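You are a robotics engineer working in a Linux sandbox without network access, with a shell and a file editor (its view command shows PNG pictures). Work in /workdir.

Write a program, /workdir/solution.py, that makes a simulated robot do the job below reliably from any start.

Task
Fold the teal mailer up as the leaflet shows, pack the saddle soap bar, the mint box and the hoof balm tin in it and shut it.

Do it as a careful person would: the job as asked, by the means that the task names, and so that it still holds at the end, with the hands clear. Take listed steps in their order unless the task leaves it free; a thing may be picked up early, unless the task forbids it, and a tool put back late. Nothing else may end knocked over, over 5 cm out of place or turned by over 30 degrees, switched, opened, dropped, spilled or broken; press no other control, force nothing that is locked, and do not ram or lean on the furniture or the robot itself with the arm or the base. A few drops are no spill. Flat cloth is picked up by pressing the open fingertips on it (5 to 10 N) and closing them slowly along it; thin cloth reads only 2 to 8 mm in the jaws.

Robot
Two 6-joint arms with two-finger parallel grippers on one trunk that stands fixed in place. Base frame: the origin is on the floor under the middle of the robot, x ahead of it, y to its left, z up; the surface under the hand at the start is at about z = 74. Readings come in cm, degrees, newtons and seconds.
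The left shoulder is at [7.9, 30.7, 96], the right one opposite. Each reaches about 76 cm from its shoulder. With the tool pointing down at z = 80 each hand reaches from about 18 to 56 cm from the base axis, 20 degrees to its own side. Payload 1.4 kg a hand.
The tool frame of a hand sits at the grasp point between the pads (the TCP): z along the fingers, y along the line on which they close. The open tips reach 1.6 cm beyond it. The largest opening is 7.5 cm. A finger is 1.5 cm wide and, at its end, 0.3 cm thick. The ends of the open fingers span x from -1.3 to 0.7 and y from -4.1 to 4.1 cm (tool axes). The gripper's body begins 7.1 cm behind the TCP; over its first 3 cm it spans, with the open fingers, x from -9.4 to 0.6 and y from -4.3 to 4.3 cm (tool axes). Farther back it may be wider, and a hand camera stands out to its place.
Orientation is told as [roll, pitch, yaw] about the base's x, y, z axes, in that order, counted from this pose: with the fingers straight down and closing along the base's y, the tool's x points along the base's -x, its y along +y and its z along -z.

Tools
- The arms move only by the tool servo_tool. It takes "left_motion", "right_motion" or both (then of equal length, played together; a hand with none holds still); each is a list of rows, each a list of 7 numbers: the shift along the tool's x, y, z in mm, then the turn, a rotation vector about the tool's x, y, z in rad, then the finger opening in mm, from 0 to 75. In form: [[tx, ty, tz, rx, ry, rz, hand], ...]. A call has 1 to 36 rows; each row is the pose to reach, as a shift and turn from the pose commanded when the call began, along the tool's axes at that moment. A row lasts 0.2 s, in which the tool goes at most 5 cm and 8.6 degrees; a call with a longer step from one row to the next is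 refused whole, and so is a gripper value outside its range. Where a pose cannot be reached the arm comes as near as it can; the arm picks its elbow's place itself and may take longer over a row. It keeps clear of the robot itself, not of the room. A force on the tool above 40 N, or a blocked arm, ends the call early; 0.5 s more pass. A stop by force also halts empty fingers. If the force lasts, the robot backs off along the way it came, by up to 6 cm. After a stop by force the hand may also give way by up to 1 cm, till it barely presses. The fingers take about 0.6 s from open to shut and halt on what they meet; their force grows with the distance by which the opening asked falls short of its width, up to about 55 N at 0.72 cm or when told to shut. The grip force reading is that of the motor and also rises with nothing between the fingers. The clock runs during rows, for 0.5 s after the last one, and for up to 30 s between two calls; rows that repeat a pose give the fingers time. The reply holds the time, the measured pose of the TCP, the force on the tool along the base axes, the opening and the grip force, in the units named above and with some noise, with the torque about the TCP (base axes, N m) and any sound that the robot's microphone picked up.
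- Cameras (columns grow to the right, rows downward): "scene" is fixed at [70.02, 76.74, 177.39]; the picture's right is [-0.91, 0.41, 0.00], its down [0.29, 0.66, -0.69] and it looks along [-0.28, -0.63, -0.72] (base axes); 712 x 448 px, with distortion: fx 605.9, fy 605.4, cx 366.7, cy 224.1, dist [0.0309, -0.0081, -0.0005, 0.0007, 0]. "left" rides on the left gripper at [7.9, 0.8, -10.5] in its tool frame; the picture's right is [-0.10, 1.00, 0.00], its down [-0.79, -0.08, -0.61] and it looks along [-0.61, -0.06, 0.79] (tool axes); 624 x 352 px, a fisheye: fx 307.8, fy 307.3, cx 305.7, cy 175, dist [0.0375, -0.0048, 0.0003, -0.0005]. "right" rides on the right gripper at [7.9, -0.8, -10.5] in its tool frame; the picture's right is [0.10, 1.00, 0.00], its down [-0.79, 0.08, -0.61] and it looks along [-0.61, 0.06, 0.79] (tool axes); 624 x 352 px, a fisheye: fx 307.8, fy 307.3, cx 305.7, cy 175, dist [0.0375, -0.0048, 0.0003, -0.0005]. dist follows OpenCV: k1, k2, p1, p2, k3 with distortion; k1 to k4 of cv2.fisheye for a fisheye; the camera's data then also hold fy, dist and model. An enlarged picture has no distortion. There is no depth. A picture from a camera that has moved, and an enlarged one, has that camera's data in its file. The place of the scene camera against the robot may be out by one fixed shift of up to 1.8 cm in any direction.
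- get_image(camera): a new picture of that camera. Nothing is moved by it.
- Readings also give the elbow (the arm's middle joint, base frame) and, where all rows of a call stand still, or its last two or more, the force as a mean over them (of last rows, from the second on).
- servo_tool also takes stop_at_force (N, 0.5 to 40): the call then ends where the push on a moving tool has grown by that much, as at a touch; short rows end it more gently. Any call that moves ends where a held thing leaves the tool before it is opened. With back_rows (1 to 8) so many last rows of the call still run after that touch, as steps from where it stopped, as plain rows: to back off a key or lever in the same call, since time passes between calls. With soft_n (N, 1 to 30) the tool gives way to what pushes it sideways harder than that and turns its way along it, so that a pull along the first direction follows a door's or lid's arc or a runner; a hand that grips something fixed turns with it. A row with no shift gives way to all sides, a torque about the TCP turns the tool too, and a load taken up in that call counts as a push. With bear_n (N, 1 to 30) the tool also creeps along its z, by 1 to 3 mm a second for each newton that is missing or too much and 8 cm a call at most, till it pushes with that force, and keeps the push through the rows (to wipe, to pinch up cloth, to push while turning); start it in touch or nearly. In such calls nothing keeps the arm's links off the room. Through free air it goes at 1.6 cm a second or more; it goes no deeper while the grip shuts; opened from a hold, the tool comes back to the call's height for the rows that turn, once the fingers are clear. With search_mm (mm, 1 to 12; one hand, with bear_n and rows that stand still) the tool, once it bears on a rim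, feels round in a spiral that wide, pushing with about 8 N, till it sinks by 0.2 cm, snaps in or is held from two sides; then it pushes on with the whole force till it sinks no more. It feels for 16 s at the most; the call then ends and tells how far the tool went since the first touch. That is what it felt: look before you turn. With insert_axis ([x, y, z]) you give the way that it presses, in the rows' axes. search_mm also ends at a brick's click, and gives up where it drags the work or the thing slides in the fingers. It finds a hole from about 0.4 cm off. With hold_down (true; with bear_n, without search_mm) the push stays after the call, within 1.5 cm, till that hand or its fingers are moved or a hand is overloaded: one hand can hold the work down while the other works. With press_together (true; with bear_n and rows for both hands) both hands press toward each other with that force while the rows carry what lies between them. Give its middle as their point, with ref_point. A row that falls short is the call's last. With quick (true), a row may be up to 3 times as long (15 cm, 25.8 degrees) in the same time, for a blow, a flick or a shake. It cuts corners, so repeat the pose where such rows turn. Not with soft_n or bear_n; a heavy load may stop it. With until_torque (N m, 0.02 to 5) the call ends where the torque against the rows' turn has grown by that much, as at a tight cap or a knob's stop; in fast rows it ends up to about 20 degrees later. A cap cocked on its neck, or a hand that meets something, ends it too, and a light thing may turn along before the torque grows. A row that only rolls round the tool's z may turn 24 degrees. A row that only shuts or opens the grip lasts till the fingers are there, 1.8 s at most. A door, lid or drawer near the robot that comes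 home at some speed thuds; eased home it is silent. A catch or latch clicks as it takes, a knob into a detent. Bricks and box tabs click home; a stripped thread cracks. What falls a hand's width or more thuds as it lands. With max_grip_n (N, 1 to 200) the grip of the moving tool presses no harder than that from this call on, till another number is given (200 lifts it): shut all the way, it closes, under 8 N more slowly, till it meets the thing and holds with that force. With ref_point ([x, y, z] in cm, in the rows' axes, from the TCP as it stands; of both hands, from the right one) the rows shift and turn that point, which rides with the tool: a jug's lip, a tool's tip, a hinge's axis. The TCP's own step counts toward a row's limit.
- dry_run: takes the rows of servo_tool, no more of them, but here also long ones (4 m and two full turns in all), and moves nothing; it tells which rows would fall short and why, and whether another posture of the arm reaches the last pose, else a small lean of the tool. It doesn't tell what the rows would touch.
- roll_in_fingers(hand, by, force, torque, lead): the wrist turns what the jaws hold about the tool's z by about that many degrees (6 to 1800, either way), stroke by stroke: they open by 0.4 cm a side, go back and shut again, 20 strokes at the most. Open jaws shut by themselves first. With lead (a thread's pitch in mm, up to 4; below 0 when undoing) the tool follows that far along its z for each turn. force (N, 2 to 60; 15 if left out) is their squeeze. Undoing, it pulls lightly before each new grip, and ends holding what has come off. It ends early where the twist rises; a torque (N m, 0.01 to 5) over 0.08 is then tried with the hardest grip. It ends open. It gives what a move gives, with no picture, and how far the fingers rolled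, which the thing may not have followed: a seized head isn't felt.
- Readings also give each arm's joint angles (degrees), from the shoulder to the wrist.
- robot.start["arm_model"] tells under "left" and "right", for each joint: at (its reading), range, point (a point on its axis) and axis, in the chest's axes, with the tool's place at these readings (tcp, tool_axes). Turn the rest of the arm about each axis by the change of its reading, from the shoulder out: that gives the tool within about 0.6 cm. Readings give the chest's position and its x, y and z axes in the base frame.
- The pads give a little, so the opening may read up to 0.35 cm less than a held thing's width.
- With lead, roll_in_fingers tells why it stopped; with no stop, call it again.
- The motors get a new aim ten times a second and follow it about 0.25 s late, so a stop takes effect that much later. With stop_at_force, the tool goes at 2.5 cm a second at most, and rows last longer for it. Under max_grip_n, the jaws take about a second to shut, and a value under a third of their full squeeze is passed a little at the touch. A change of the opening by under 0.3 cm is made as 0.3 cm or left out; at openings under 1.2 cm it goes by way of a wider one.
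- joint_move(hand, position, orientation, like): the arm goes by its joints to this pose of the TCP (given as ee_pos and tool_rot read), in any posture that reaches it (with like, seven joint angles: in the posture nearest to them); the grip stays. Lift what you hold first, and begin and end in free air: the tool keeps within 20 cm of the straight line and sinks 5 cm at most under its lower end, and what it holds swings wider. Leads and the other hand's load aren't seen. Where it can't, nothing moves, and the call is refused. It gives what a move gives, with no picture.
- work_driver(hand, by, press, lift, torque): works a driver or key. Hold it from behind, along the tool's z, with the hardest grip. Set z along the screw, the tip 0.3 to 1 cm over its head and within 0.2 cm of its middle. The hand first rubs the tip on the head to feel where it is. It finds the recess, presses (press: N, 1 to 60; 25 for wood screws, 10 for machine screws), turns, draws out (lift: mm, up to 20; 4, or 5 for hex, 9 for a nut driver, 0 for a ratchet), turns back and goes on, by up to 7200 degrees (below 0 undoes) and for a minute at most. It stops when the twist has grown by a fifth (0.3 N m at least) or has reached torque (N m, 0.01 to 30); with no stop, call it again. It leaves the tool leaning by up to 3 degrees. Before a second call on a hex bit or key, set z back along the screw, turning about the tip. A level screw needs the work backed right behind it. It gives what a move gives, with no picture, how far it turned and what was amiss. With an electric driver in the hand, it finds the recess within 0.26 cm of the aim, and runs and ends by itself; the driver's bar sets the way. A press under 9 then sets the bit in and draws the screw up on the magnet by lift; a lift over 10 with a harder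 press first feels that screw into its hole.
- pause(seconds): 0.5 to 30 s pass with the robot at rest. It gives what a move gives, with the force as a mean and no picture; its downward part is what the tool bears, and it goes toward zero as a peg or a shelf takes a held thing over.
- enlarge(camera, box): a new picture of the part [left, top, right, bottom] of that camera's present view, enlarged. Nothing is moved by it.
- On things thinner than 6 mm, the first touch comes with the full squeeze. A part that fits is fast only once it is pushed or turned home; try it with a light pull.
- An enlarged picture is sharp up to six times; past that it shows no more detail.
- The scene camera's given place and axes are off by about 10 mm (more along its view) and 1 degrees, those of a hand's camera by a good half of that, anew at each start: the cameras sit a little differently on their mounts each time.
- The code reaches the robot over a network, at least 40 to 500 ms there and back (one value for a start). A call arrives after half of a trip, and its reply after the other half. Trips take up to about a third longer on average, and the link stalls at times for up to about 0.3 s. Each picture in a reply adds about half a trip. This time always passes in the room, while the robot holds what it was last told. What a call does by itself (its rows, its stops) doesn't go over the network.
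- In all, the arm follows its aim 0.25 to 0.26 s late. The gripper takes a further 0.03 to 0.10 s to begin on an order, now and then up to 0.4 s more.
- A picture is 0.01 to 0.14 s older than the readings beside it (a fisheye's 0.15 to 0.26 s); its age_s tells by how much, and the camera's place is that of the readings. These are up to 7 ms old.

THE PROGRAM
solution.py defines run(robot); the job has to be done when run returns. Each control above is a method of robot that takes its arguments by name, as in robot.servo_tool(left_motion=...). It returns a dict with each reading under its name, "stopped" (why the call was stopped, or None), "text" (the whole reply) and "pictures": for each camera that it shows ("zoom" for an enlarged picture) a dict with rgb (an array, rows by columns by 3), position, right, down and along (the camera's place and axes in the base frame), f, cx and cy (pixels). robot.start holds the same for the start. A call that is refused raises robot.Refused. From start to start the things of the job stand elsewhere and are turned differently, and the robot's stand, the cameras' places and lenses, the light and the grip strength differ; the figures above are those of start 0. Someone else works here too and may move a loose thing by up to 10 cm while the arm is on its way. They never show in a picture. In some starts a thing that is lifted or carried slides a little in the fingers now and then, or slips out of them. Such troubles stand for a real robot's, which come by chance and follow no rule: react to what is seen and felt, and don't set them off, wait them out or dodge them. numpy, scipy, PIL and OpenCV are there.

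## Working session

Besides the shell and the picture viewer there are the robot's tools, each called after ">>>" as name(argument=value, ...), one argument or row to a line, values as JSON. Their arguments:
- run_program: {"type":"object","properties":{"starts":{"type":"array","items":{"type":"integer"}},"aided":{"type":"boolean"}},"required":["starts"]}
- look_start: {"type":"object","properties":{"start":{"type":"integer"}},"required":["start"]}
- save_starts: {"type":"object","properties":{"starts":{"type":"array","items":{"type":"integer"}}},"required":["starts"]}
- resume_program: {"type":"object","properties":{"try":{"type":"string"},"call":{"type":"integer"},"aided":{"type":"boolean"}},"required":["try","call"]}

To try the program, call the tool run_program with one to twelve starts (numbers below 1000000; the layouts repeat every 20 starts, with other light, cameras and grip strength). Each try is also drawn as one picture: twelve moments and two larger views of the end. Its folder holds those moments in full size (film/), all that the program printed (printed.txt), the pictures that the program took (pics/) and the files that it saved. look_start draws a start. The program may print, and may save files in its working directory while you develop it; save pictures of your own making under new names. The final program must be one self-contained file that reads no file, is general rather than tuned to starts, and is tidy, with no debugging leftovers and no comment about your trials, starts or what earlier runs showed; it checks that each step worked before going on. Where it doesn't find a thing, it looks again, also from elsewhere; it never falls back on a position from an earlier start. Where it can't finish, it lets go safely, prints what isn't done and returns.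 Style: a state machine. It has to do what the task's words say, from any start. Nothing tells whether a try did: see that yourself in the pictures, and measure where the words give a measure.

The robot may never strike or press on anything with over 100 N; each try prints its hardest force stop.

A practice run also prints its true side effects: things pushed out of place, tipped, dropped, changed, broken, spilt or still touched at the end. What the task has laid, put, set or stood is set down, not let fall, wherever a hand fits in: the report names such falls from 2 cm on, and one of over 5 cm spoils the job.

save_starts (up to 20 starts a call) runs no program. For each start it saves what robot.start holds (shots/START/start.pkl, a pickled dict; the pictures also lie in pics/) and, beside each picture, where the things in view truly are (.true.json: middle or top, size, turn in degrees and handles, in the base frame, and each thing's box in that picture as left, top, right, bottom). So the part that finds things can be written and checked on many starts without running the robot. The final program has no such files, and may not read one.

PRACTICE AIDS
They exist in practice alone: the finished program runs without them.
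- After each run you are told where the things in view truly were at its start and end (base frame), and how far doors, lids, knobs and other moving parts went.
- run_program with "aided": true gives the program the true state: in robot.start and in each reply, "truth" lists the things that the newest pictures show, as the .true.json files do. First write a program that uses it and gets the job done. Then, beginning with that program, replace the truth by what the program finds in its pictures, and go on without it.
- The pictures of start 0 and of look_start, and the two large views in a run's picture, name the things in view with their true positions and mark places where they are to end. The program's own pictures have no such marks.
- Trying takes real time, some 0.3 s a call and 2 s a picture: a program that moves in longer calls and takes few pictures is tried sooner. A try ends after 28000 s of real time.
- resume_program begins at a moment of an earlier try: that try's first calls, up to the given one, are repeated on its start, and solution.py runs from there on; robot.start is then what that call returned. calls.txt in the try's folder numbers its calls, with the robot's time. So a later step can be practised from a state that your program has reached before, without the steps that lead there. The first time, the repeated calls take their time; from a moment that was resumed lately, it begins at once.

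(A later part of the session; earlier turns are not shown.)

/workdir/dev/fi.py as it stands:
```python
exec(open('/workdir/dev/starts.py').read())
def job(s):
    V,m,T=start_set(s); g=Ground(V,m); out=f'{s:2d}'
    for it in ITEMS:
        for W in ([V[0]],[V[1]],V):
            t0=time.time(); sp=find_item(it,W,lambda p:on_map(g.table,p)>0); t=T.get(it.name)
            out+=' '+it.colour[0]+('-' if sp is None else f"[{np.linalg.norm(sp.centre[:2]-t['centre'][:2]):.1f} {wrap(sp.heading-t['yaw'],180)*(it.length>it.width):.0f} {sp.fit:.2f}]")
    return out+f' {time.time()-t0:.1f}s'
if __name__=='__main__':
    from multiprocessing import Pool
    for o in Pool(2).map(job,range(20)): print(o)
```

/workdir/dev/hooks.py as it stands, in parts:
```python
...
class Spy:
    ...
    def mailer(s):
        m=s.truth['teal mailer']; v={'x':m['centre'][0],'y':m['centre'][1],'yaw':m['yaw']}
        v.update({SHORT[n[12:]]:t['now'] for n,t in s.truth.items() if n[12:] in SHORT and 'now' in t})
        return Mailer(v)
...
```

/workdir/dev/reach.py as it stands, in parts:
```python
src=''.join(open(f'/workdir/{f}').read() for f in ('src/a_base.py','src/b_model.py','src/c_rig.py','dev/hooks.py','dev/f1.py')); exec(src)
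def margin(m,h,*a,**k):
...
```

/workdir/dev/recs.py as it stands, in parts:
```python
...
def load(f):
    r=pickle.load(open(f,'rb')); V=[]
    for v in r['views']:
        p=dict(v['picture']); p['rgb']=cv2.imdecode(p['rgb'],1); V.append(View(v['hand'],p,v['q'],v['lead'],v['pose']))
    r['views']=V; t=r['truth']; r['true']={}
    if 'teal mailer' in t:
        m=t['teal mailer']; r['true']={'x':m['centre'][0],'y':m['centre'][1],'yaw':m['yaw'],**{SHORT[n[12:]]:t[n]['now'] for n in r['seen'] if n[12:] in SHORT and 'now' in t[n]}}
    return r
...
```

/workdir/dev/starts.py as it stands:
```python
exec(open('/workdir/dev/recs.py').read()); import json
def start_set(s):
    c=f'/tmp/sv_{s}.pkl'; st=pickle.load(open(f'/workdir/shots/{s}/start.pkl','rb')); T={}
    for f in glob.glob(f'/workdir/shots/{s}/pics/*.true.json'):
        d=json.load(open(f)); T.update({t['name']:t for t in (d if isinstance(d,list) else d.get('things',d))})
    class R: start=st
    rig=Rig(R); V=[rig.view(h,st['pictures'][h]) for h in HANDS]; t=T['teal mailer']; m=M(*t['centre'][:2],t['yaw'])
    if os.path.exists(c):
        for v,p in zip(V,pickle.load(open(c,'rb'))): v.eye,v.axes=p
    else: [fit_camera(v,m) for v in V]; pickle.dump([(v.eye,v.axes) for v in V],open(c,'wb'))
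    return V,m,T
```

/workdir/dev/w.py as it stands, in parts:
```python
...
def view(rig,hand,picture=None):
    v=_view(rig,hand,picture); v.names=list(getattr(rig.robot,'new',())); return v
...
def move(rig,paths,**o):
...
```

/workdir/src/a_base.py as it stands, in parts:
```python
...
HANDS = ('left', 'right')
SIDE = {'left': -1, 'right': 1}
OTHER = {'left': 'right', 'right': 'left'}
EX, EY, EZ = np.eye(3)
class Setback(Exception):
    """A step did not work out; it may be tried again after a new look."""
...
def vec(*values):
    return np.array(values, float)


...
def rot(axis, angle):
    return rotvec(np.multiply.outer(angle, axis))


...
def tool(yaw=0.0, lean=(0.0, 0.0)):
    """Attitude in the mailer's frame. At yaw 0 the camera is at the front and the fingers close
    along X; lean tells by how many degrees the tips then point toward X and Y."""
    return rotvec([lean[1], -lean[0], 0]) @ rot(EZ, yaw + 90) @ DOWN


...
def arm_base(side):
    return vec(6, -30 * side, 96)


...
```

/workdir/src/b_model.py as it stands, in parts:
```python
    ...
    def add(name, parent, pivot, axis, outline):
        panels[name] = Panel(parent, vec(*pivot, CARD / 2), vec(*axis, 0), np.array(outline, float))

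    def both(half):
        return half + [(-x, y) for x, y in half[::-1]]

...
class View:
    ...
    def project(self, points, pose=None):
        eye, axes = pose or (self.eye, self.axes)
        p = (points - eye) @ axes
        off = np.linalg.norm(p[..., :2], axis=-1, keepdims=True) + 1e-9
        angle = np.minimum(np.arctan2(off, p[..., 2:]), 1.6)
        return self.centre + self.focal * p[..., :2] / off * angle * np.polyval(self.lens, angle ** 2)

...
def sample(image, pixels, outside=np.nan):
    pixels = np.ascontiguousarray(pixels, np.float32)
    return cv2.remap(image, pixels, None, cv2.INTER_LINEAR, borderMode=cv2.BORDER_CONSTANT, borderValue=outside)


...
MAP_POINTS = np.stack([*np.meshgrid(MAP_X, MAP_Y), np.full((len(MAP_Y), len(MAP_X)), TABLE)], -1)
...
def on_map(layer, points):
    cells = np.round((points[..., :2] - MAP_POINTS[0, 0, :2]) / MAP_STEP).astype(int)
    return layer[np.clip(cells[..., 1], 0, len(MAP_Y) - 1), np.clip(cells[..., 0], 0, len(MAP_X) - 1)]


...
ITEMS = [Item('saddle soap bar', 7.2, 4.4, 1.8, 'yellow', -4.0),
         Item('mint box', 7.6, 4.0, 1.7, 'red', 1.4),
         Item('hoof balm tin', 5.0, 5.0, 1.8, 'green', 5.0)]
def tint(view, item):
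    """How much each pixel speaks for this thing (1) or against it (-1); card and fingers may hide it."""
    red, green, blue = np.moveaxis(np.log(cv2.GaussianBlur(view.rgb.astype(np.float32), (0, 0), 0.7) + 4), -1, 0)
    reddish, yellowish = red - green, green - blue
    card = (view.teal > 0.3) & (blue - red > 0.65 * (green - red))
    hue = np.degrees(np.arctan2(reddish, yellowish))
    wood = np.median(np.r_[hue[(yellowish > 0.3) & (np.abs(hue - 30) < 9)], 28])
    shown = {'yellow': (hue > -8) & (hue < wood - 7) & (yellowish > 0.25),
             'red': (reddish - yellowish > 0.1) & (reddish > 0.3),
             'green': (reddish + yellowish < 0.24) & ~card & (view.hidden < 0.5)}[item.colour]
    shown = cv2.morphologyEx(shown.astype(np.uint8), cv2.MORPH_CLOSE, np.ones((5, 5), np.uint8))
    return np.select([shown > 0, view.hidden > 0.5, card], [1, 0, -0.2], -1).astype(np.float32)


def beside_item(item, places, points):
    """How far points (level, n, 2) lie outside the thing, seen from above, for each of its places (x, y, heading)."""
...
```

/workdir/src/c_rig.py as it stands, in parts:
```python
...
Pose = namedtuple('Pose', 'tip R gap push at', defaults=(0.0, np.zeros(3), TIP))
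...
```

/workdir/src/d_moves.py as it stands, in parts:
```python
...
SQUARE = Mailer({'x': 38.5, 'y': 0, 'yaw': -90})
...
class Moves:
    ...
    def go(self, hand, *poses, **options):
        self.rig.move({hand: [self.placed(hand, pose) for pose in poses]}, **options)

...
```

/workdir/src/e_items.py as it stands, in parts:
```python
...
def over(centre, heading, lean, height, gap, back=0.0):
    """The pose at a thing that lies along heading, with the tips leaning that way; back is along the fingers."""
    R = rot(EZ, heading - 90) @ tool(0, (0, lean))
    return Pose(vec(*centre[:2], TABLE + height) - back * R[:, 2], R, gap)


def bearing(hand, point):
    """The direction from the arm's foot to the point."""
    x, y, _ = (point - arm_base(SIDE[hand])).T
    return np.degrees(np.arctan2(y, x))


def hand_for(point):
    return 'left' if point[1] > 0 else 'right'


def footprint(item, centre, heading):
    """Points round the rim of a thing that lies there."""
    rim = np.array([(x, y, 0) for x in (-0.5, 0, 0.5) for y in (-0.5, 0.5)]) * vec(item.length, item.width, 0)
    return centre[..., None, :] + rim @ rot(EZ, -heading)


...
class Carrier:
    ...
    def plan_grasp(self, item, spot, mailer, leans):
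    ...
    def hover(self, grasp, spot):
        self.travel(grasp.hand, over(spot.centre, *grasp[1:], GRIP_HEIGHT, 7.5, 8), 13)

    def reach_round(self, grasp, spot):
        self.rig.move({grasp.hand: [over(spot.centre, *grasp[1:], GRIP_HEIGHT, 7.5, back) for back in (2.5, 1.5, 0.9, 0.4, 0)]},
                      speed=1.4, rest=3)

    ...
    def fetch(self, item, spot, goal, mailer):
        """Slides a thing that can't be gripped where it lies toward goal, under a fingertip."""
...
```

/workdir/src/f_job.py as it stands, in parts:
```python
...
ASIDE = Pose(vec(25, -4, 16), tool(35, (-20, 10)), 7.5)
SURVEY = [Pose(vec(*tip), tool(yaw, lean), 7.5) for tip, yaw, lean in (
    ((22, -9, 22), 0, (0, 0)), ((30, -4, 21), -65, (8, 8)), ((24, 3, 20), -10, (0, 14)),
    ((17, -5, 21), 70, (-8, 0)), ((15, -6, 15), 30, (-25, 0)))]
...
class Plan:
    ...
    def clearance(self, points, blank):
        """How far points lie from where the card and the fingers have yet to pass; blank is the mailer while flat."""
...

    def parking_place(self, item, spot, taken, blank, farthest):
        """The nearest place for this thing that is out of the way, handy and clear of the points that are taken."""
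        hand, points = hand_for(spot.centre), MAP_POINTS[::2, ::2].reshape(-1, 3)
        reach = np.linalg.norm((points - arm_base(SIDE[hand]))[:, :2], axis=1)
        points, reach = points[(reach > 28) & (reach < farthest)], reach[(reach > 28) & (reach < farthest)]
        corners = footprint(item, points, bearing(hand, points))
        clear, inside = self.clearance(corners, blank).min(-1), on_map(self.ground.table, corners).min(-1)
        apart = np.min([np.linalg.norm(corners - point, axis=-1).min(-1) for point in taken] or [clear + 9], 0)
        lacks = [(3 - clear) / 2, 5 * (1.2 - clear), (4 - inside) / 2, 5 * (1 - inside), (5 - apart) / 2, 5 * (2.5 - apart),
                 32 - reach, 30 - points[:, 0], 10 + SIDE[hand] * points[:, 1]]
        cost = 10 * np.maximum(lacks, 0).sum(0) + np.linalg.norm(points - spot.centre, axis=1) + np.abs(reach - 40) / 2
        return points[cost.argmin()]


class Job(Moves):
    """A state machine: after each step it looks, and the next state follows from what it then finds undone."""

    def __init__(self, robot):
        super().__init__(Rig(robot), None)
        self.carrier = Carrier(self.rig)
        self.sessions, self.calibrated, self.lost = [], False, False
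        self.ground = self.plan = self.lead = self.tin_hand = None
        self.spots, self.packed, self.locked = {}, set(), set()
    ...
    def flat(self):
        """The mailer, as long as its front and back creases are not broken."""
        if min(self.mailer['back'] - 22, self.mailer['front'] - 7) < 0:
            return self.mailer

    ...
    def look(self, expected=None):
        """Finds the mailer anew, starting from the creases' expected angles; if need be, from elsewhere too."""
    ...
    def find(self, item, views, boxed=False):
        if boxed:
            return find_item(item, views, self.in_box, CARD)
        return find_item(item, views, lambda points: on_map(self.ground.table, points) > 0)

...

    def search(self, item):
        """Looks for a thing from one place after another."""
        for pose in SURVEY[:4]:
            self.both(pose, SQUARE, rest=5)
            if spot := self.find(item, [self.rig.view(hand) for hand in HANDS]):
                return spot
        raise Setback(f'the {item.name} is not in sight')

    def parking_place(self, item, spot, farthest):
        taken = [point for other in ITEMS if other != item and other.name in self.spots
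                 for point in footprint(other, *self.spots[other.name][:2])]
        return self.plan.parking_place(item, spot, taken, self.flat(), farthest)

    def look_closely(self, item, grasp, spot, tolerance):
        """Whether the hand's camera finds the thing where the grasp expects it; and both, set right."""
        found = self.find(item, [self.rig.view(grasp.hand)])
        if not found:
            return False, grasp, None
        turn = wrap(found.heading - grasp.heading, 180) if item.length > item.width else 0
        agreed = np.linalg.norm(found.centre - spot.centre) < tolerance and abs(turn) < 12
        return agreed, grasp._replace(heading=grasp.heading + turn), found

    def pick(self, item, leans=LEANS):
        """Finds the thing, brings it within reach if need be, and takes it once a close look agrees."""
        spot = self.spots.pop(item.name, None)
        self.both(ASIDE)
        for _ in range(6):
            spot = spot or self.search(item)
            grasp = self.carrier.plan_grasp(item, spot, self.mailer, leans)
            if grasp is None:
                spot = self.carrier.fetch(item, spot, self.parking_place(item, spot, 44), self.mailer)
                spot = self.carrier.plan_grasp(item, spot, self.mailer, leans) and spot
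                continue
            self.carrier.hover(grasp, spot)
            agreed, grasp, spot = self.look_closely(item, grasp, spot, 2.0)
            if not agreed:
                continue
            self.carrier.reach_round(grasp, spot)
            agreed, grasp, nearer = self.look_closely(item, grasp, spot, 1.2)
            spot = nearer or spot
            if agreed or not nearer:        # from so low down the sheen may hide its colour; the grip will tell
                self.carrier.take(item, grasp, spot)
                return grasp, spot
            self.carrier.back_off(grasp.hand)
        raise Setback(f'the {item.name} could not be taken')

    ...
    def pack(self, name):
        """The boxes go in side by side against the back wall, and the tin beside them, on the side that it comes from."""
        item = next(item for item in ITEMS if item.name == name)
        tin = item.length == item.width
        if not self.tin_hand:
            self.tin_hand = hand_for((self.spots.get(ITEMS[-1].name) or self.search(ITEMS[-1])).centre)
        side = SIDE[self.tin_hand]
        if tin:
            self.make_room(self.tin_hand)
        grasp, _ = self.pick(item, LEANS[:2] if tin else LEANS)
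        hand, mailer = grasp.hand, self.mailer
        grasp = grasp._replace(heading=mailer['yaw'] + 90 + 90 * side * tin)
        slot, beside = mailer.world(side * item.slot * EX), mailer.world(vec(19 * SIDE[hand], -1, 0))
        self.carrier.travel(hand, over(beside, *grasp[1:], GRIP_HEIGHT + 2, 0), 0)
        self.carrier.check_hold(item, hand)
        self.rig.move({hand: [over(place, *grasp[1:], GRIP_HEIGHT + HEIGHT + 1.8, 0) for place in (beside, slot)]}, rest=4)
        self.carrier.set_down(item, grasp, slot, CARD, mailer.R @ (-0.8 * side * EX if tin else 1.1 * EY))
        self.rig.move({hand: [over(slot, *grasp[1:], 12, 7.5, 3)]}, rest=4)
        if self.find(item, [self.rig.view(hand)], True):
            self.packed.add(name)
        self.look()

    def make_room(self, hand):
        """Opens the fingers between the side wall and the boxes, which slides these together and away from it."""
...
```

View /workdir/view/a.png

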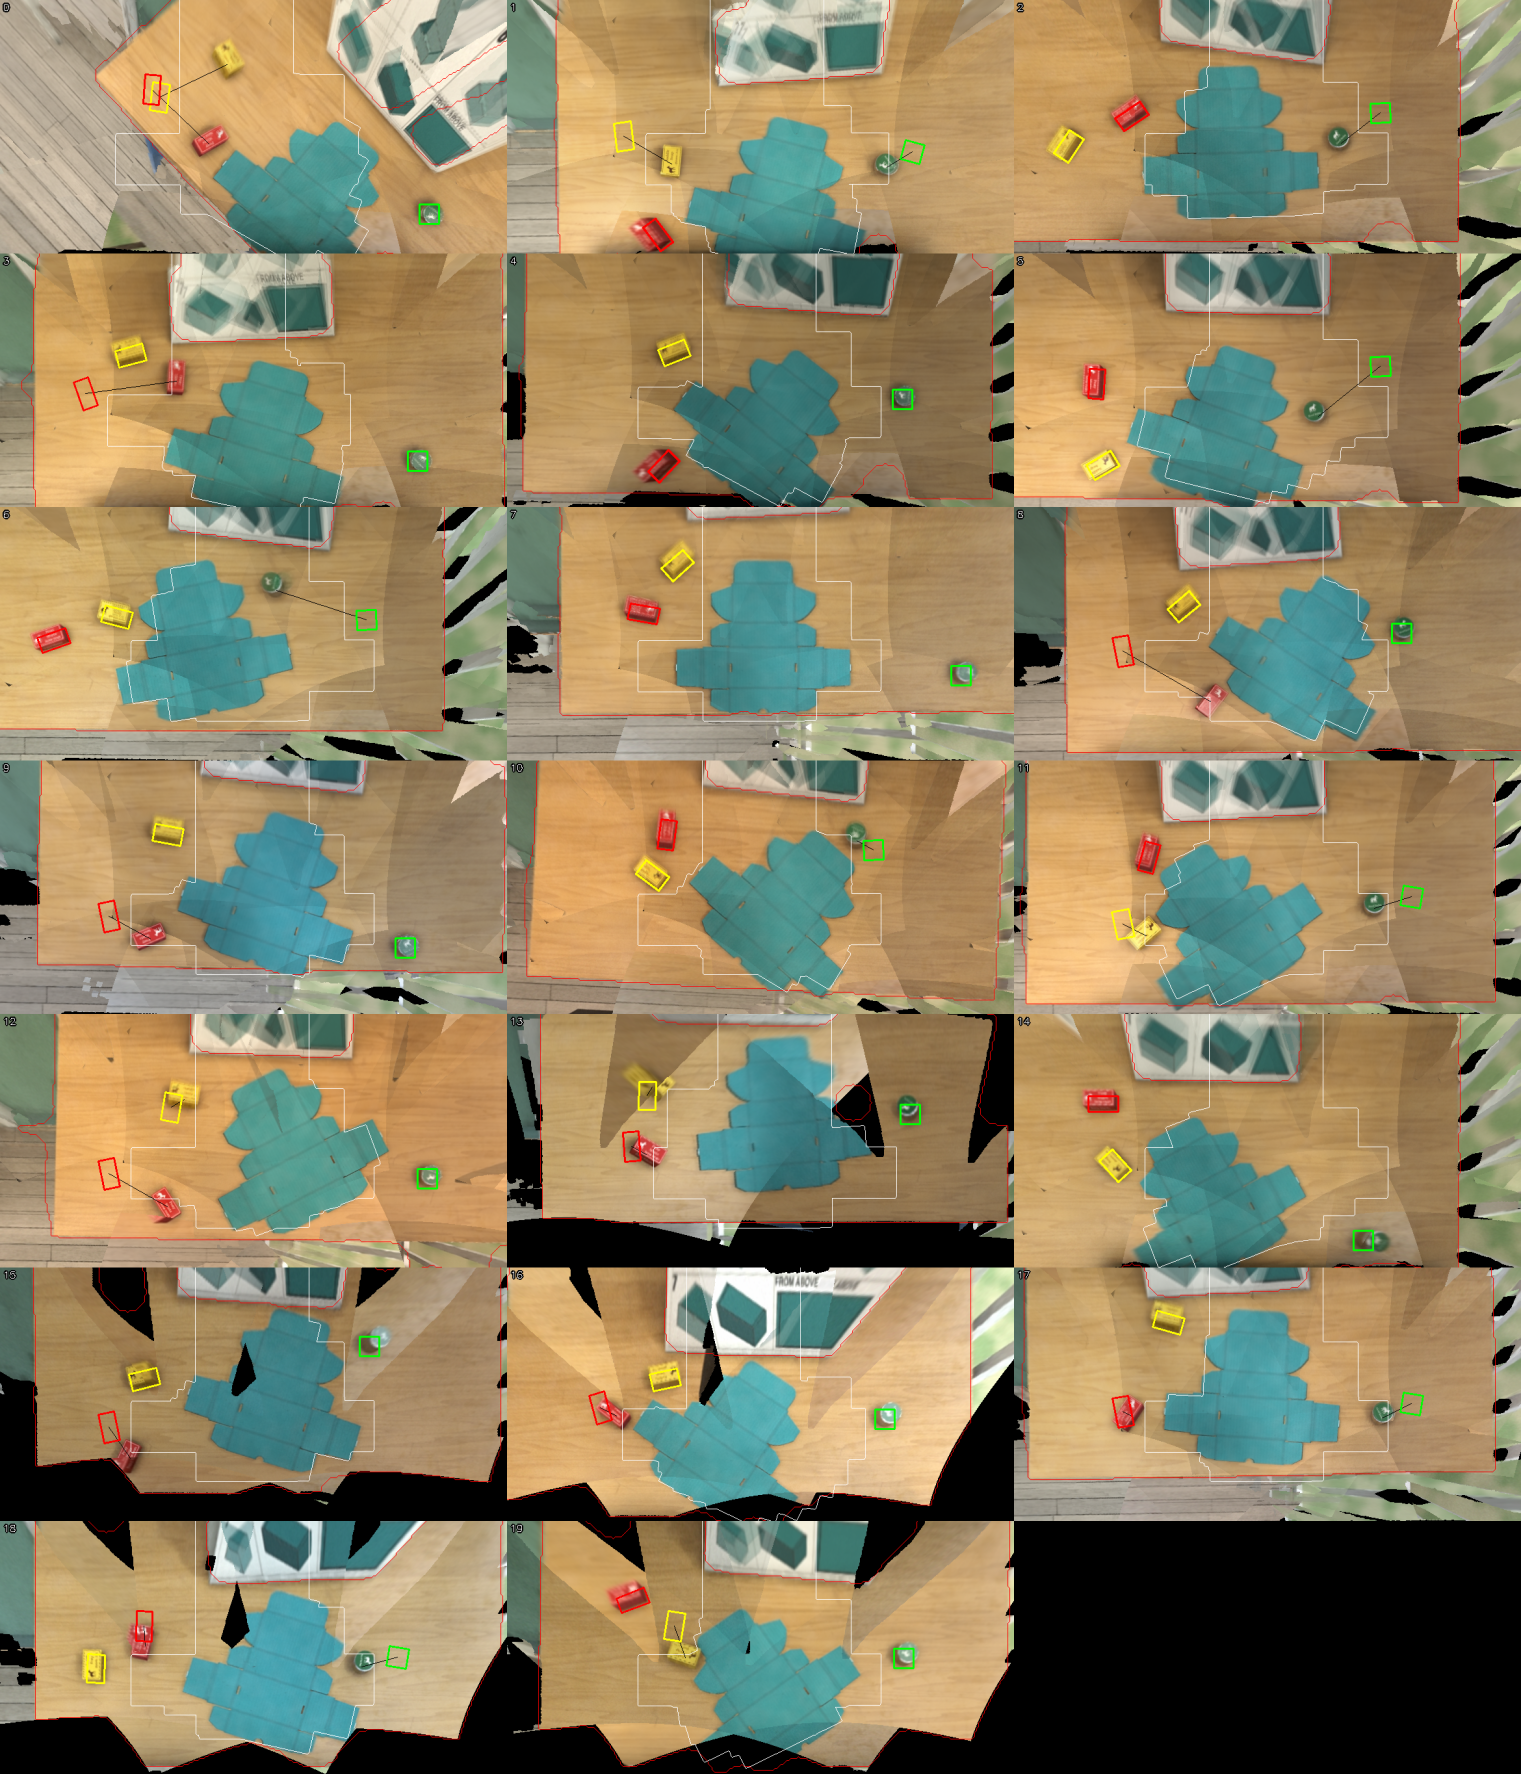

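```bash
cd /workdir; python3 - <<'EOF'
p='src/b_model.py'; s=open(p).read()
s=s.replace("""             'red': (reddish - yellowish > 0.1) & (reddish > 0.3),
""","""             'red': (hue > wood + 22) & (hue < 125) & (reddish > 0.2),
""")
open(p,'w').write(s)
p='src/e_items.py'; s=open(p).read()
s=s.replace('''    """Points round the rim of a thing that lies there."""
    rim = np.array([(x, y, 0) for x in (-0.5, 0, 0.5) for y in (-0.5, 0.5)]) * vec(item.length, item.width, 0)
    return centre[..., None, :] + rim @ rot(EZ, -heading)''','''    """Points all over a thing that lies there."""
    grid = np.array([(x * item.length, y * item.width, 0) for x in np.linspace(-0.5, 0.5, 5) for y in (-0.5, 0, 0.5)])
    return centre[..., None, :] + grid @ rot(EZ, -heading)''')
open(p,'w').write(s)
p='src/f_job.py'; s=open(p).read()
a=s.index("    def parking_place(self, item, spot, taken, blank, farthest):"); b=s.index("class Job(Moves):")
s=s[:a]+'''    def parking_place(self, item, spot, others, blank, farthest):
        """The nearest place for this thing that is out of the way, handy and clear of the others (item, spot)."""
        hand, points = hand_for(spot.centre), MAP_POINTS.reshape(-1, 3)
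        reach = np.linalg.norm((points - arm_base(SIDE[hand]))[:, :2], axis=1)
        handy = (reach > 28) & (reach < farthest) & (SIDE[hand] * points[:, 1] < -10) & (points[:, 0] > 26)
        points, reach = points[handy], reach[handy]
        covered = footprint(item, points, bearing(hand, points))
        clear, inside = self.clearance(covered, blank).min(-1), on_map(self.ground.table, covered).min(-1)
        lacks = [(2 - clear) / 2, 5 * (1.2 - clear), (4 - inside) / 4, 5 * (0.5 - inside), 32 - reach, 30 - points[:, 0]]
        for other, (centre, heading, _) in others:
            apart = beside_item(other, vec(*centre[:2], heading)[None], covered.reshape(1, -1, 3)[..., :2])
            apart = apart.reshape(len(points), -1).min(-1)
            lacks += [(4 - apart) / 2, 10 * (2.2 - apart)]
        cost = 10 * np.maximum(lacks, 0).sum(0) + np.linalg.norm(points - spot.centre, axis=1) + np.abs(reach - 40) / 2
        return points[cost.argmin()]


'''+s[b:]
a=s.index("        taken = [point for other in ITEMS"); b=s.index("    def look_closely")
s=s[:a]+'''        others = [(other, self.spots[other.name]) for other in ITEMS if other != item and other.name in self.spots]
        return self.plan.parking_place(item, spot, others, self.flat(), farthest)

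'''+s[b:]
open(p,'w').write(s)
EOF
export OMP_NUM_THREADS=1; python3 dev/fr.py m 083 086 104 | tr ' ' '\n' | grep -v 'f0.[89]' | tr '\n' ' ' | tr -s ' '; echo; python3 dev/pk.py 0 1 8 12
```

```text
 086_0/045:MISS 086_0/048:MISS 086_0/051:MISS 086_0/054:MISS 086_0/057:MISS 086_1/016:0.4/f0.75 086_14/016:0.4/f0.78 104_11/301:0.8/f0.34 104_11/304:0.1/f0.79 104_11/318B:0.3/f0.79 104_4/016:0.3/f0.77 
0: y[63.  7.]->[54.  23.5] h-8 in5.3 cl2.3 0.2s; r[43. 11.]->[58.5 32. ] h2 in1.8 cl9.1 0.2s; 
1: y[38. 23.]->[45.  33.5] h5 in16.7 cl2.0 0.2s; g[ 37. -32.]->[ 40.5 -38. ] h-13 in19.4 cl2.0 0.2s; 
8: r[30. 15.]->[44.  35.5] h8 in14.0 cl2.0 0.2s; 
12: y[58. 18.]->[57.  19.5] h-12 in11.2 cl2.1 0.1s; r[31. 22.]->[38.5 36. ] h10 in12.5 cl2.3 0.2s; 
```

View /workdir/view/a.png

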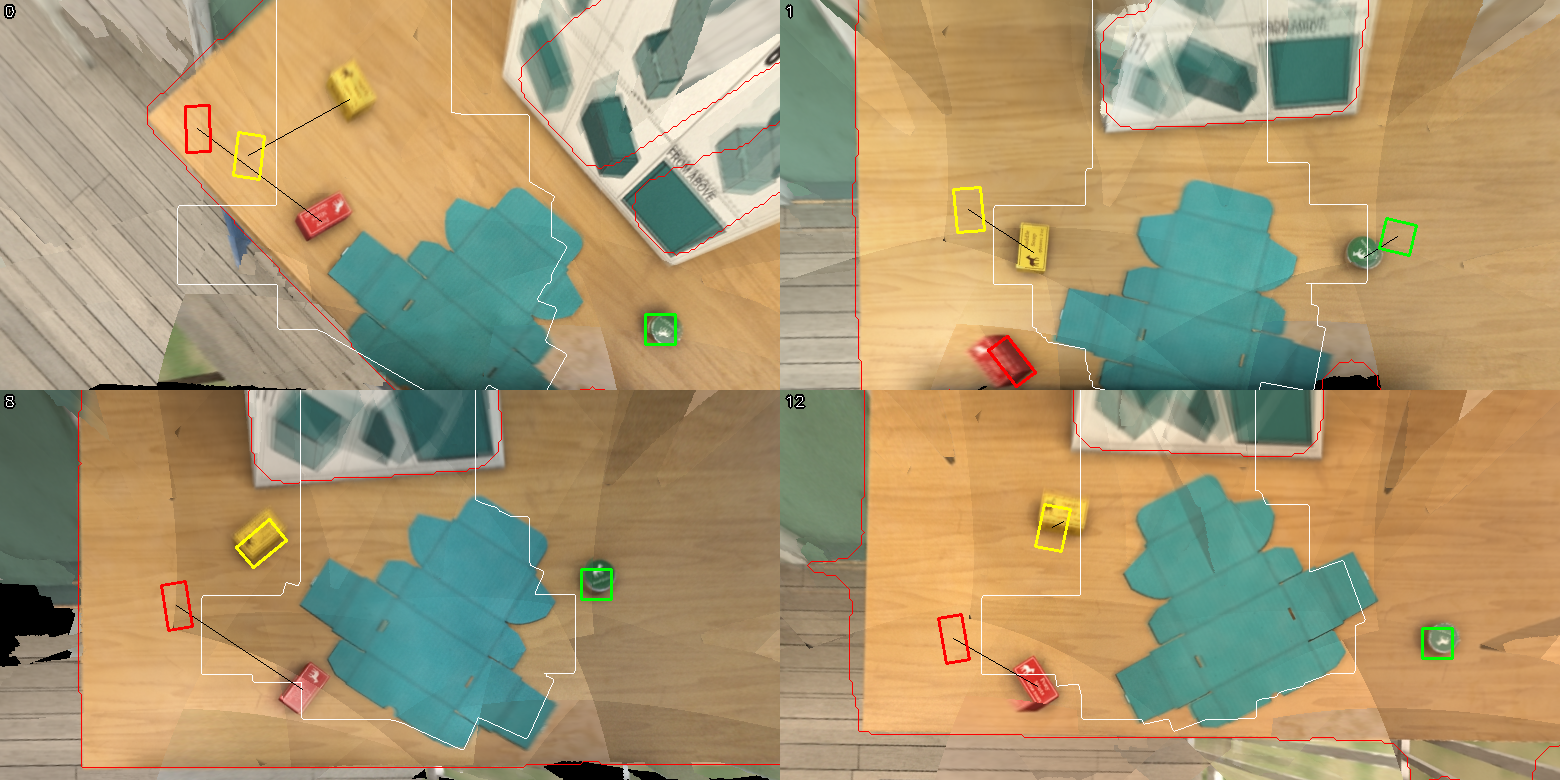

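```bash
cd /workdir; cat > dev/hue2.py <<'EOF'
exec(open('/workdir/dev/recs.py').read())
import glob
it=ITEMS[2]
for g in sorted(glob.glob('/workdir/runs/086*/rec_*findh.pkl')+glob.glob('/workdir/runs/104*/rec_*findh.pkl')):
    r=load(g); t=r['truth'].get(it.name)
    if not t or it.name not in r['seen'] or len(r['views'])>1: continue
    v=r['views'][0]; c=vec(*t['centre'][:2],r['level']+1.8)+vec(r['off']['x'],r['off']['y'],0)
    P=c+np.array([(x,y,0) for x in np.linspace(-1.3,1.3,9) for y in np.linspace(-1.3,1.3,9)]); px=v.project(P)
    S=cv2.GaussianBlur(v.rgb.astype(np.float32),(0,0),.7); L=np.log(S+4); A=L[...,1]-L[...,0]; B=L[...,1]-L[...,2]
    f=lambda I:np.percentile(sample(I,px[None],0)[0],[25,75]).round(2)
    o=f"{g.split('/runs/')[1][:-10]:22s} tin G-R{f(A)} G-B{f(B)} lum{f(S.mean(-1)).round()}"
    if r['level']>74.1:
        card=v.teal>.3; d=card&(S.mean(-1)<50); b=card&(S.mean(-1)>=50); p=lambda I,m:np.percentile(I[m],[5,50,95]).round(2) if m.any() else ''
        o+=f' | dark G-R{p(A,d)} G-B{p(B,d)} | bright G-R{p(A,b)} G-B{p(B,b)}'
    if r['level']>74.1 or int(g[-13:-10])>100: print(o)
EOF
python3 dev/hue2.py
```

```text
086_start1/rec_314     tin G-R[0.27 0.59] G-B[0.3  0.51] lum[ 68. 109.]
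086_start1/rec_316     tin G-R[0.24 0.47] G-B[0.3  0.45] lum[62. 91.]
086_start1/rec_326     tin G-R[0.05 0.14] G-B[0.16 0.24] lum[111. 143.] | dark G-R[0.52 0.59 0.76] G-B[0.04 0.08 0.12] | bright G-R[0.54 0.66 0.77] G-B[0.02 0.04 0.09]
086_start17/rec_319    tin G-R[0.3  0.61] G-B[0.24 0.4 ] lum[56. 89.]
086_start17/rec_321    tin G-R[0.21 0.54] G-B[0.18 0.37] lum[51. 85.]
086_start17/rec_331    tin G-R[0.05 0.06] G-B[0.06 0.08] lum[136. 155.] | dark G-R[0.54 0.65 0.88] G-B[-0.06 -0.02  0.02] | bright G-R[0.56 0.67 0.8 ] G-B[-0.06 -0.04 -0.  ]
086_start5/rec_367     tin G-R[0.22 0.55] G-B[0.28 0.42] lum[62. 86.]
086_start5/rec_369     tin G-R[0.   0.41] G-B[0.34 0.38] lum[ 59. 103.]
086_start5/rec_379     tin G-R[0.07 0.22] G-B[0.13 0.24] lum[ 80. 121.] | dark G-R[0.56 0.64 0.84] G-B[-0.02  0.01  0.05] | bright G-R[0.56 0.68 0.79] G-B[-0.04 -0.02  0.03]
104_start11/rec_329    tin G-R[0.23 0.57] G-B[0.22 0.41] lum[ 58. 102.]
104_start11/rec_331    tin G-R[0.2  0.45] G-B[0.2  0.36] lum[51. 89.]
104_start11/rec_341    tin G-R[0.05 0.07] G-B[0.1  0.11] lum[131. 152.] | dark G-R[0.56 0.63 0.86] G-B[-0.03  0.01  0.04] | bright G-R[0.56 0.68 0.79] G-B[-0.04 -0.02  0.03]
104_start12/rec_317    tin G-R[0.18 0.44] G-B[0.43 0.53] lum[70. 94.]
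104_start12/rec_319    tin G-R[0.12 0.3 ] G-B[0.45 0.49] lum[56. 78.]
104_start12/rec_329    tin G-R[-0.05 -0.02] G-B[0.22 0.24] lum[126. 145.] | dark G-R[0.49 0.59 0.7 ] G-B[0.09 0.12 0.16] | bright G-R[0.5  0.57 0.68] G-B[0.08 0.09 0.11]
104_start6/rec_302     tin G-R[0.33 0.62] G-B[0.26 0.42] lum[57. 91.]
104_start6/rec_304     tin G-R[0.37 0.5 ] G-B[0.3  0.37] lum[60. 76.]
104_start6/rec_314     tin G-R[0.1  0.12] G-B[0.1  0.12] lum[138. 157.] | dark G-R[0.6  0.69 0.93] G-B[-0.02  0.01  0.05] | bright G-R[0.57 0.72 0.84] G-B[-0.04 -0.02  0.03]
104_start9/rec_312     tin G-R[0.21 0.3 ] G-B[0.02 0.03] lum[117. 143.]
104_start9/rec_314     tin G-R[0.15 0.21] G-B[-0.04 -0.02] lum[101. 110.]
104_start9/rec_324     tin G-R[0.12 0.19] G-B[0.04 0.08] lum[ 99. 119.] | dark G-R[0.61 0.74 0.91] G-B[-0.12 -0.08 -0.03] | bright G-R[0.63 0.75 0.87] G-B[-0.12 -0.1  -0.08]
```

```bash
cd /workdir; python3 - <<'EOF'
p='src/b_model.py'; s=open(p).read()
s=s.replace("""    card = (view.teal > 0.3) & (blue - red > 0.65 * (green - red))
""","""    card = (reddish < -0.36) & (yellowish < -0.35 * reddish)
""")
s=s.replace("""             'green': (reddish + yellowish < 0.24) & ~card & (view.hidden < 0.5)}[item.colour]""",
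"""             'green': (reddish + yellowish < 0.24) & ~card & ((view.hidden < 0.5) | (green > 4.6))}[item.colour]""")
open(p,'w').write(s)
EOF
export OMP_NUM_THREADS=1; python3 dev/fr.py h 083 086 104;  python3 dev/fi.py
```

```text
083_2/016:0.5/f0.80  083_2/019:0.5/f0.87  083_2/021:0.7/f0.80  083_2/024:0.4/f0.86  083_2/026:0.6/f0.83  083_2/034:0.6/f0.81  083_2/308:0.3/f0.79  083_2/310:0.5/f0.76  083_2/320B:0.3/f0.85  083_7/016:0.4/f0.82  086_0/016:1.1/f0.76  086_1/016:0.5/f0.80  086_1/033:0.2/f0.81  086_1/035:0.2/f0.75  086_1/043:0.2/f0.76  086_1/314:0.1/f0.78  086_1/316:0.2/f0.80  086_1/326B:0.2/f0.85  086_10/016:1.7/f0.65  086_10/019:2.0/f0.78  086_10/021:2.1/f0.74  086_10/029:2.0/f0.77  086_14/016:0.5/f0.76  086_17/016:0.4/f0.84  086_17/033:0.6/f0.86  086_17/035:0.4/f0.85  086_17/043:0.5/f0.83  086_17/319:0.6/f0.86  086_17/321:0.5/f0.81  086_17/331B:0.3/f0.87  086_5/016:0.4/f0.82  086_5/019:0.4/f0.89  086_5/021:0.6/f0.95  086_5/029:0.6/f0.87  086_5/367:1.0/f0.77  086_5/369:1.2/f0.70  086_5/379B:0.1/f0.80  104_0/016:1.1/f0.76  104_11/016:0.4/f0.83  104_11/033:0.2/f0.86  104_11/035:0.3/f0.83  104_11/043:0.3/f0.84  104_11/329:0.2/f0.84  104_11/331:0.4/f0.83  104_11/341B:0.2/f0.86  104_12/016:0.9/f0.67  104_12/317:1.0/f0.71  104_12/319:1.1/f0.65  104_12/329B:MISS  104_3/016:0.5/f0.77  104_4/016:0.7/f0.86  104_6/016:0.3/f0.78  104_6/019:0.6/f0.82  104_6/021:1.0/f0.74  104_6/029:0.4/f0.87  104_6/302:0.4/f0.84  104_6/304:0.6/f0.82  104_6/314B:0.2/f0.85  104_8/016:0.2/f0.84  104_9/016:0.6/f0.88  104_9/312:0.8/f0.93  104_9/314:1.0/f0.93  104_9/324B:0.2/f0.84
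 0 y- y- y- r[0.2 0 0.83] r[0.2 1 0.74] r[0.2 0 0.83] g- g[0.2 -0 0.67] g[0.2 -0 0.67] 0.2s
 1 y[0.2 0 0.83] y[0.1 1 0.81] y[0.2 0 0.83] r- r[0.4 -1 0.53] r[0.4 -1 0.53] g[0.4 -0 0.79] g[0.3 -0 0.77] g[0.4 -0 0.79] 0.2s
 2 y[0.4 0 0.83] y[0.1 -2 0.77] y[0.4 0 0.83] r[0.2 -0 0.83] r[0.1 0 0.75] r[0.2 -0 0.83] g[0.5 0 0.68] g[0.4 0 0.75] g[0.4 0 0.75] 0.2s
 3 y- y[0.2 1 0.77] y[0.2 1 0.77] r[0.1 -1 0.81] r[0.2 -0 0.75] r[0.1 -1 0.81] g- g[0.1 -0 0.78] g[0.1 -0 0.78] 0.2s
 4 y[0.1 0 0.84] y[0.1 0 0.80] y[0.1 0 0.84] r- r[0.1 -0 0.79] r[0.1 -0 0.79] g- g[0.0 0 0.85] g[0.0 0 0.85] 0.2s
 5 y[0.1 2 0.81] y[0.1 -1 0.64] y[0.1 2 0.81] r- r[0.3 2 0.74] r[0.3 2 0.74] g[0.2 0 0.75] g[0.2 0 0.57] g[0.2 0 0.75] 0.3s
 6 y[0.3 -0 0.51] y[0.2 0 0.78] y[0.2 0 0.78] r[0.2 -0 0.81] r[0.2 -1 0.70] r[0.2 -0 0.81] g- g[0.3 0 0.72] g[0.3 0 0.72] 0.2s
 7 y[0.2 2 0.44] y- y[0.2 2 0.44] r[0.1 2 0.72] r[0.1 2 0.72] r[0.1 2 0.72] g- g[0.4 0 0.75] g[0.4 0 0.75] 0.2s
 8 y[0.2 3 0.36] y[0.1 -2 0.80] y[0.1 -2 0.80] r[0.2 -0 0.88] r[0.2 -0 0.82] r[0.2 -0 0.88] g[0.2 0 0.72] g[0.2 0 0.80] g[0.2 0 0.80] 0.2s
 9 y[0.2 1 0.82] y[0.1 2 0.79] y[0.2 1 0.82] r[0.2 0 0.86] r[0.2 1 0.82] r[0.2 0 0.86] g- g[0.4 0 0.81] g[0.4 0 0.81] 0.4s
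10 y- y[0.2 4 0.77] y[0.2 4 0.77] r- r- r- g[0.2 -0 0.39] g- g[0.2 -0 0.39] 0.2s
11 y[0.0 -0 0.87] y[0.1 0 0.81] y[0.0 -0 0.87] r[0.0 0 0.63] r[0.7 -41 0.29] r[0.0 0 0.63] g[0.7 0 0.72] g[0.3 0 0.82] g[0.3 0 0.82] 0.2s
12 y[87.7 64 0.30] y[0.3 3 0.79] y[0.3 3 0.79] r[0.1 -0 0.65] r[0.2 0 0.73] r[0.2 0 0.73] g[0.6 -0 0.36] g[0.4 -0 0.62] g[0.4 -0 0.62] 0.2s
13 y- y[0.5 -4 0.65] y[0.5 -4 0.65] r[0.3 1 0.85] r[0.4 -0 0.65] r[0.3 1 0.85] g- g[0.1 -0 0.77] g[0.1 -0 0.77] 0.2s
14 y[0.2 0 0.87] y[0.3 -1 0.82] y[0.2 0 0.87] r[0.3 -1 0.79] r[0.4 1 0.67] r[0.3 -1 0.79] g- g- g- 0.2s
15 y[0.0 0 0.42] y[0.1 0 0.79] y[0.1 0 0.79] r[0.2 -1 0.42] r[0.3 0 0.62] r[0.3 0 0.62] g[0.4 0 0.76] g- g[0.4 0 0.76] 0.3s
16 y[0.2 2 0.83] y[0.1 0 0.62] y[0.2 2 0.83] r[0.2 -0 0.80] r[0.3 -1 0.74] r[0.2 -0 0.80] g- g[0.1 -0 0.83] g[0.1 -0 0.83] 0.2s
17 y- y- y- r- r[0.3 -0 0.74] r[0.3 -0 0.74] g- g[0.3 -0 0.84] g[0.3 -0 0.84] 0.2s
18 y[0.2 -0 0.86] y[0.4 0 0.70] y[0.2 -0 0.86] r[0.3 -1 0.74] r[0.4 -0 0.79] r[0.4 -0 0.79] g[0.5 0 0.74] g[0.4 0 0.87] g[0.4 0 0.87] 0.2s
19 y[0.4 -1 0.81] y[0.3 2 0.80] y[0.4 -1 0.81] r- r[0.4 1 0.70] r[0.4 1 0.70] g[0.5 -0 0.74] g[0.5 -0 0.79] g[0.5 -0 0.79] 0.2s
```

```bash
cd /workdir; python3 - <<'EOF'
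p='src/b_model.py'; s=open(p).read()
a=s.index("    hue = np.degrees(np.arctan2(reddish, yellowish))"); b=s.index("    shown = cv2.morphologyEx(shown")
s=s[:a]+'''    hue, warmth = np.degrees(np.arctan2(reddish, yellowish)), reddish + yellowish
    wood = (yellowish > 0.25) & (np.abs(hue - 30) < 9)
    wood_hue, wood_warmth = np.median(np.r_[hue[wood], 28]), np.median(np.r_[warmth[wood], 0.65])
    shown = {'yellow': (hue > -8) & (hue < wood_hue - 7) & (yellowish > 0.25),
             'red': (hue > wood_hue + 22) & (hue < 125) & (reddish > 0.2),
             'green': (warmth < wood_warmth - 0.4) & ~card & ((view.hidden < 0.5) | (green > 4.6))}[item.colour]
'''+s[b:]
open(p,'w').write(s)

p='src/f_job.py'; s=open(p).read()
a=s.index("    def search(self, item):"); b=s.index("    def parking_place(self, item, spot, farthest):")
s=s[:a]+'''    def search(self, item):
        """Looks for a thing from one place after another, till it is seen well."""
        views = []
        for pose in SURVEY[:4]:
            self.both(pose, SQUARE, rest=5)
            views += [self.rig.view(hand) for hand in HANDS]
            spot = self.find(item, views)
            if spot and spot.fit > 0.6:
                break
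        if not spot:
            raise Setback(f'the {item.name} is not in sight')
        return spot

'''+s[b:]
a=s.index("        spot = self.spots.pop(item.name, None)"); b=s.index("            self.carrier.reach_round(grasp, spot)")
s=s[:a]+'''        spot, searches = self.spots.pop(item.name, None), 0
        self.both(ASIDE)
        for _ in range(6):
            spot, searches = spot or self.search(item), searches + (not spot)
            grasp = self.carrier.plan_grasp(item, spot, self.mailer, leans)
            if grasp is None:
                spot = self.carrier.fetch(item, spot, self.parking_place(item, spot, 44), self.mailer)
                spot = self.carrier.plan_grasp(item, spot, self.mailer, leans) and spot
                continue
            self.carrier.hover(grasp, spot)
            agreed, grasp, near = self.look_closely(item, grasp, spot, 2.0)
            if not agreed and (near or searches < 2):
                spot = near
                continue
            spot = near or spot
'''+s[b:]
s=s.replace('''        side = SIDE[self.tin_hand]
        if tin:
            self.make_room(self.tin_hand)
''','''        side = SIDE[self.tin_hand]
        if self.tries['pack', name] > 1 and self.check_packed(item, self.tin_hand, 0):
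            return
        if tin:
            self.make_room(self.tin_hand)
''')
s=s.replace('''        self.rig.move({hand: [over(slot, *grasp[1:], 12, 7.5, 3)]}, rest=4)
        if self.find(item, [self.rig.view(hand)], True):
            self.packed.add(name)
        self.look()
''','''        self.check_packed(item, hand, side * item.slot * SIDE[hand])

    def check_packed(self, item, hand, x):
        """Looks into the box from above the place x, and then at the mailer."""
        self.go(OTHER[hand], ASIDE)
        self.go(hand, Pose(vec(max(x, 0), -1.5, 15), tool(0, (0, 8)), 7.5), rest=4)
        if self.find(item, [self.rig.view(hand)], True):
            self.packed.add(item.name)
        self.look()
        return item.name in self.packed
''')
open(p,'w').write(s)
EOF
export OMP_NUM_THREADS=1; for c in s m h; do python3 dev/fr.py $c 083 086 104 | tr ' ' '\n' | grep -v 'f0.[789]' | tr '\n' ' ' | tr -s ' '; echo; done; sed -n 1,200p dev/hooks.py | head -90
```

```text
 086_17/290B:0.4/f0.52 104_0/327B:MISS 
 086_0/045:MISS 086_0/048:MISS 086_0/051:MISS 086_0/054:MISS 086_0/057:MISS 104_11/301:0.8/f0.34 
 086_5/369:1.2/f0.68 


# ================================================================ development hooks
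import sys, pickle, base64, time, traceback, zlib
np.set_printoptions(precision=2, suppress=True, linewidth=170)
SHORT={'front wall':'front','back wall':'back','lid':'lid','tuck flap':'tuck'}
for _h in HANDS:
    SHORT.update({f'{_h} front ear':f'{_h} front ear',f'{_h} back ear':f'{_h} back ear',f'{_h} lid wing':f'{_h} wing',f'{_h} outer wall':f'{_h} outer',f'{_h} wall top':f'{_h} top',f'{_h} inner wall':f'{_h} inner'})
def abbr(n): return ''.join(w[0] for w in n.split()) if ' ' in n else n
class Spy:
    """Counts calls and keeps the newest truth."""
    def __init__(s,robot,n=0):
        s.robot=robot; s.n=n; s.start=robot.start; s.Refused=robot.Refused; s.truth={}; s.take(robot.start); s.time=robot.start.get('time',0); s.scene=robot.start['pictures'].get('scene')
    def take(s,r):
        s.new={t['name']:t for t in r.get('truth',[]) or []}; s.truth.update(s.new); s.time=r.get('time',getattr(s,'__dict__').get('time',0))
    def __getattr__(s,name):
        def call(**kw):
            r=getattr(s.robot,name)(**kw); s.n+=1
            if r.get('pictures'): s.take(r)
            s.time=r.get('time',s.time)
            extra=[l for l in r['text'].splitlines() if any(w in l.lower() for w in ('sound','click','heard','thud','short','could not','left the'))]
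            if r.get('stopped') or extra: print('   !',s.n,r.get('stopped'),[e[:200] for e in extra])
            return r
        return call
    def mailer(s):
        m=s.truth['teal mailer']; v={'x':m['centre'][0],'y':m['centre'][1],'yaw':m['yaw']}
        v.update({SHORT[n[12:]]:t['now'] for n,t in s.truth.items() if n[12:] in SHORT and 'now' in t})
        return Mailer(v)
    def snap(s,tag='',at=(0,3,4),half=17):
        c=s.scene; d=s.mailer().world(at)-c['position']; z=d@c['along']; u=c['cx']+c['f']*(d@c['right'])/z; v=c['cy']+c['f']*(d@c['down'])/z; r=half*c['f']/z
        s.enlarge(camera='scene',box=[int(b) for b in (max(0,u-r*1.5),max(0,v-r),min(712,u+r*1.5),min(448,v+r))])
        m=s.mailer(); seen={SHORT.get(n[12:]) for n in s.new}
        print(f"#{s.n} t{s.time:.0f} {tag} M({m['x']},{m['y']},{m['yaw']:.0f}) tilt{s.truth['teal mailer'].get('tilt')}",' '.join(f"{abbr(k)}{'=' if k in seen else '~'}{m[k]:.0f}" for k in NAMES[1:] if abs(m[k])>0.6),'?',','.join(abbr(k) for k in ('front','back','lid','tuck') if k not in seen))
        return m
def save(name,rig,**more):
    spy=rig.robot; rig.robot=None; reply=rig.reply; rig.reply={k:v for k,v in reply.items() if k!='pictures'}
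    scene={k:v for k,v in spy.scene.items() if k!='rgb'}
    open(f'ck_{name}.pkl','wb').write(pickle.dumps(dict(n=spy.n,hands={h:a.__dict__|{'pose':tuple(a.pose),'aim':tuple(a.aim)[:2]} for h,a in rig.hands.items()},reply=rig.reply,sounds=rig.sounds,scene=scene,truth=spy.truth,more=more)))
    rig.robot=spy; rig.reply=reply; print('saved',name,'call',spy.n)
def restore(robot):
    d=pickle.loads(zlib.decompress(base64.b64decode(CHECKPOINT))); rig=Rig.__new__(Rig); rig.robot=Spy(robot,d['n']); rig.robot.scene=d['scene']; rig.robot.truth=d['truth']
    rig.reply=d['reply']; rig.sounds=d['sounds']; rig.hands={}
    for h,a in d['hands'].items():
        rig.hands[h]=Hand.__new__(Hand); rig.hands[h].__dict__.update(a); rig.hands[h].pose=Pose(*a['pose']); rig.hands[h].aim=Pose(*a['aim'],a['pose'][2]); rig.adrift=False
    return rig,d['more']
def report(rig,m,hand,tag=''):
    p=rig.at(hand); w=rig.hands[hand].pose
    print(f"  {tag} {hand[0]} tip={m.local(p.tip)} e={(p.tip-w.tip)@m.R} dR={(logrot(p.R@w.R.T)@m.R).round(0)} g={p.gap}")
def keep_view(rig,hand,tag):
    v=rig.view(hand); m=rig.robot.mailer()
    pickle.dump(dict(hand=hand,picture=dict(rgb=v.rgb,f=v.focal[0],fy=v.focal[1],cx=v.centre[0],cy=v.centre[1],dist=v.lens[:-1][::-1]),q=v.q,lead=v.lead,pose=(v.eye,v.axes),truth=m.values),open(f'view_{rig.robot.n:03d}_{tag}.pkl','wb'))
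    return v
def logged(body):
    def run(robot):
        out=sys.stdout; sys.stdout=open('log.txt','w',buffering=1)
        try: body(robot)
        except Exception: print(traceback.format_exc()[-900:])
        finally: sys.stdout=out
    return run
```

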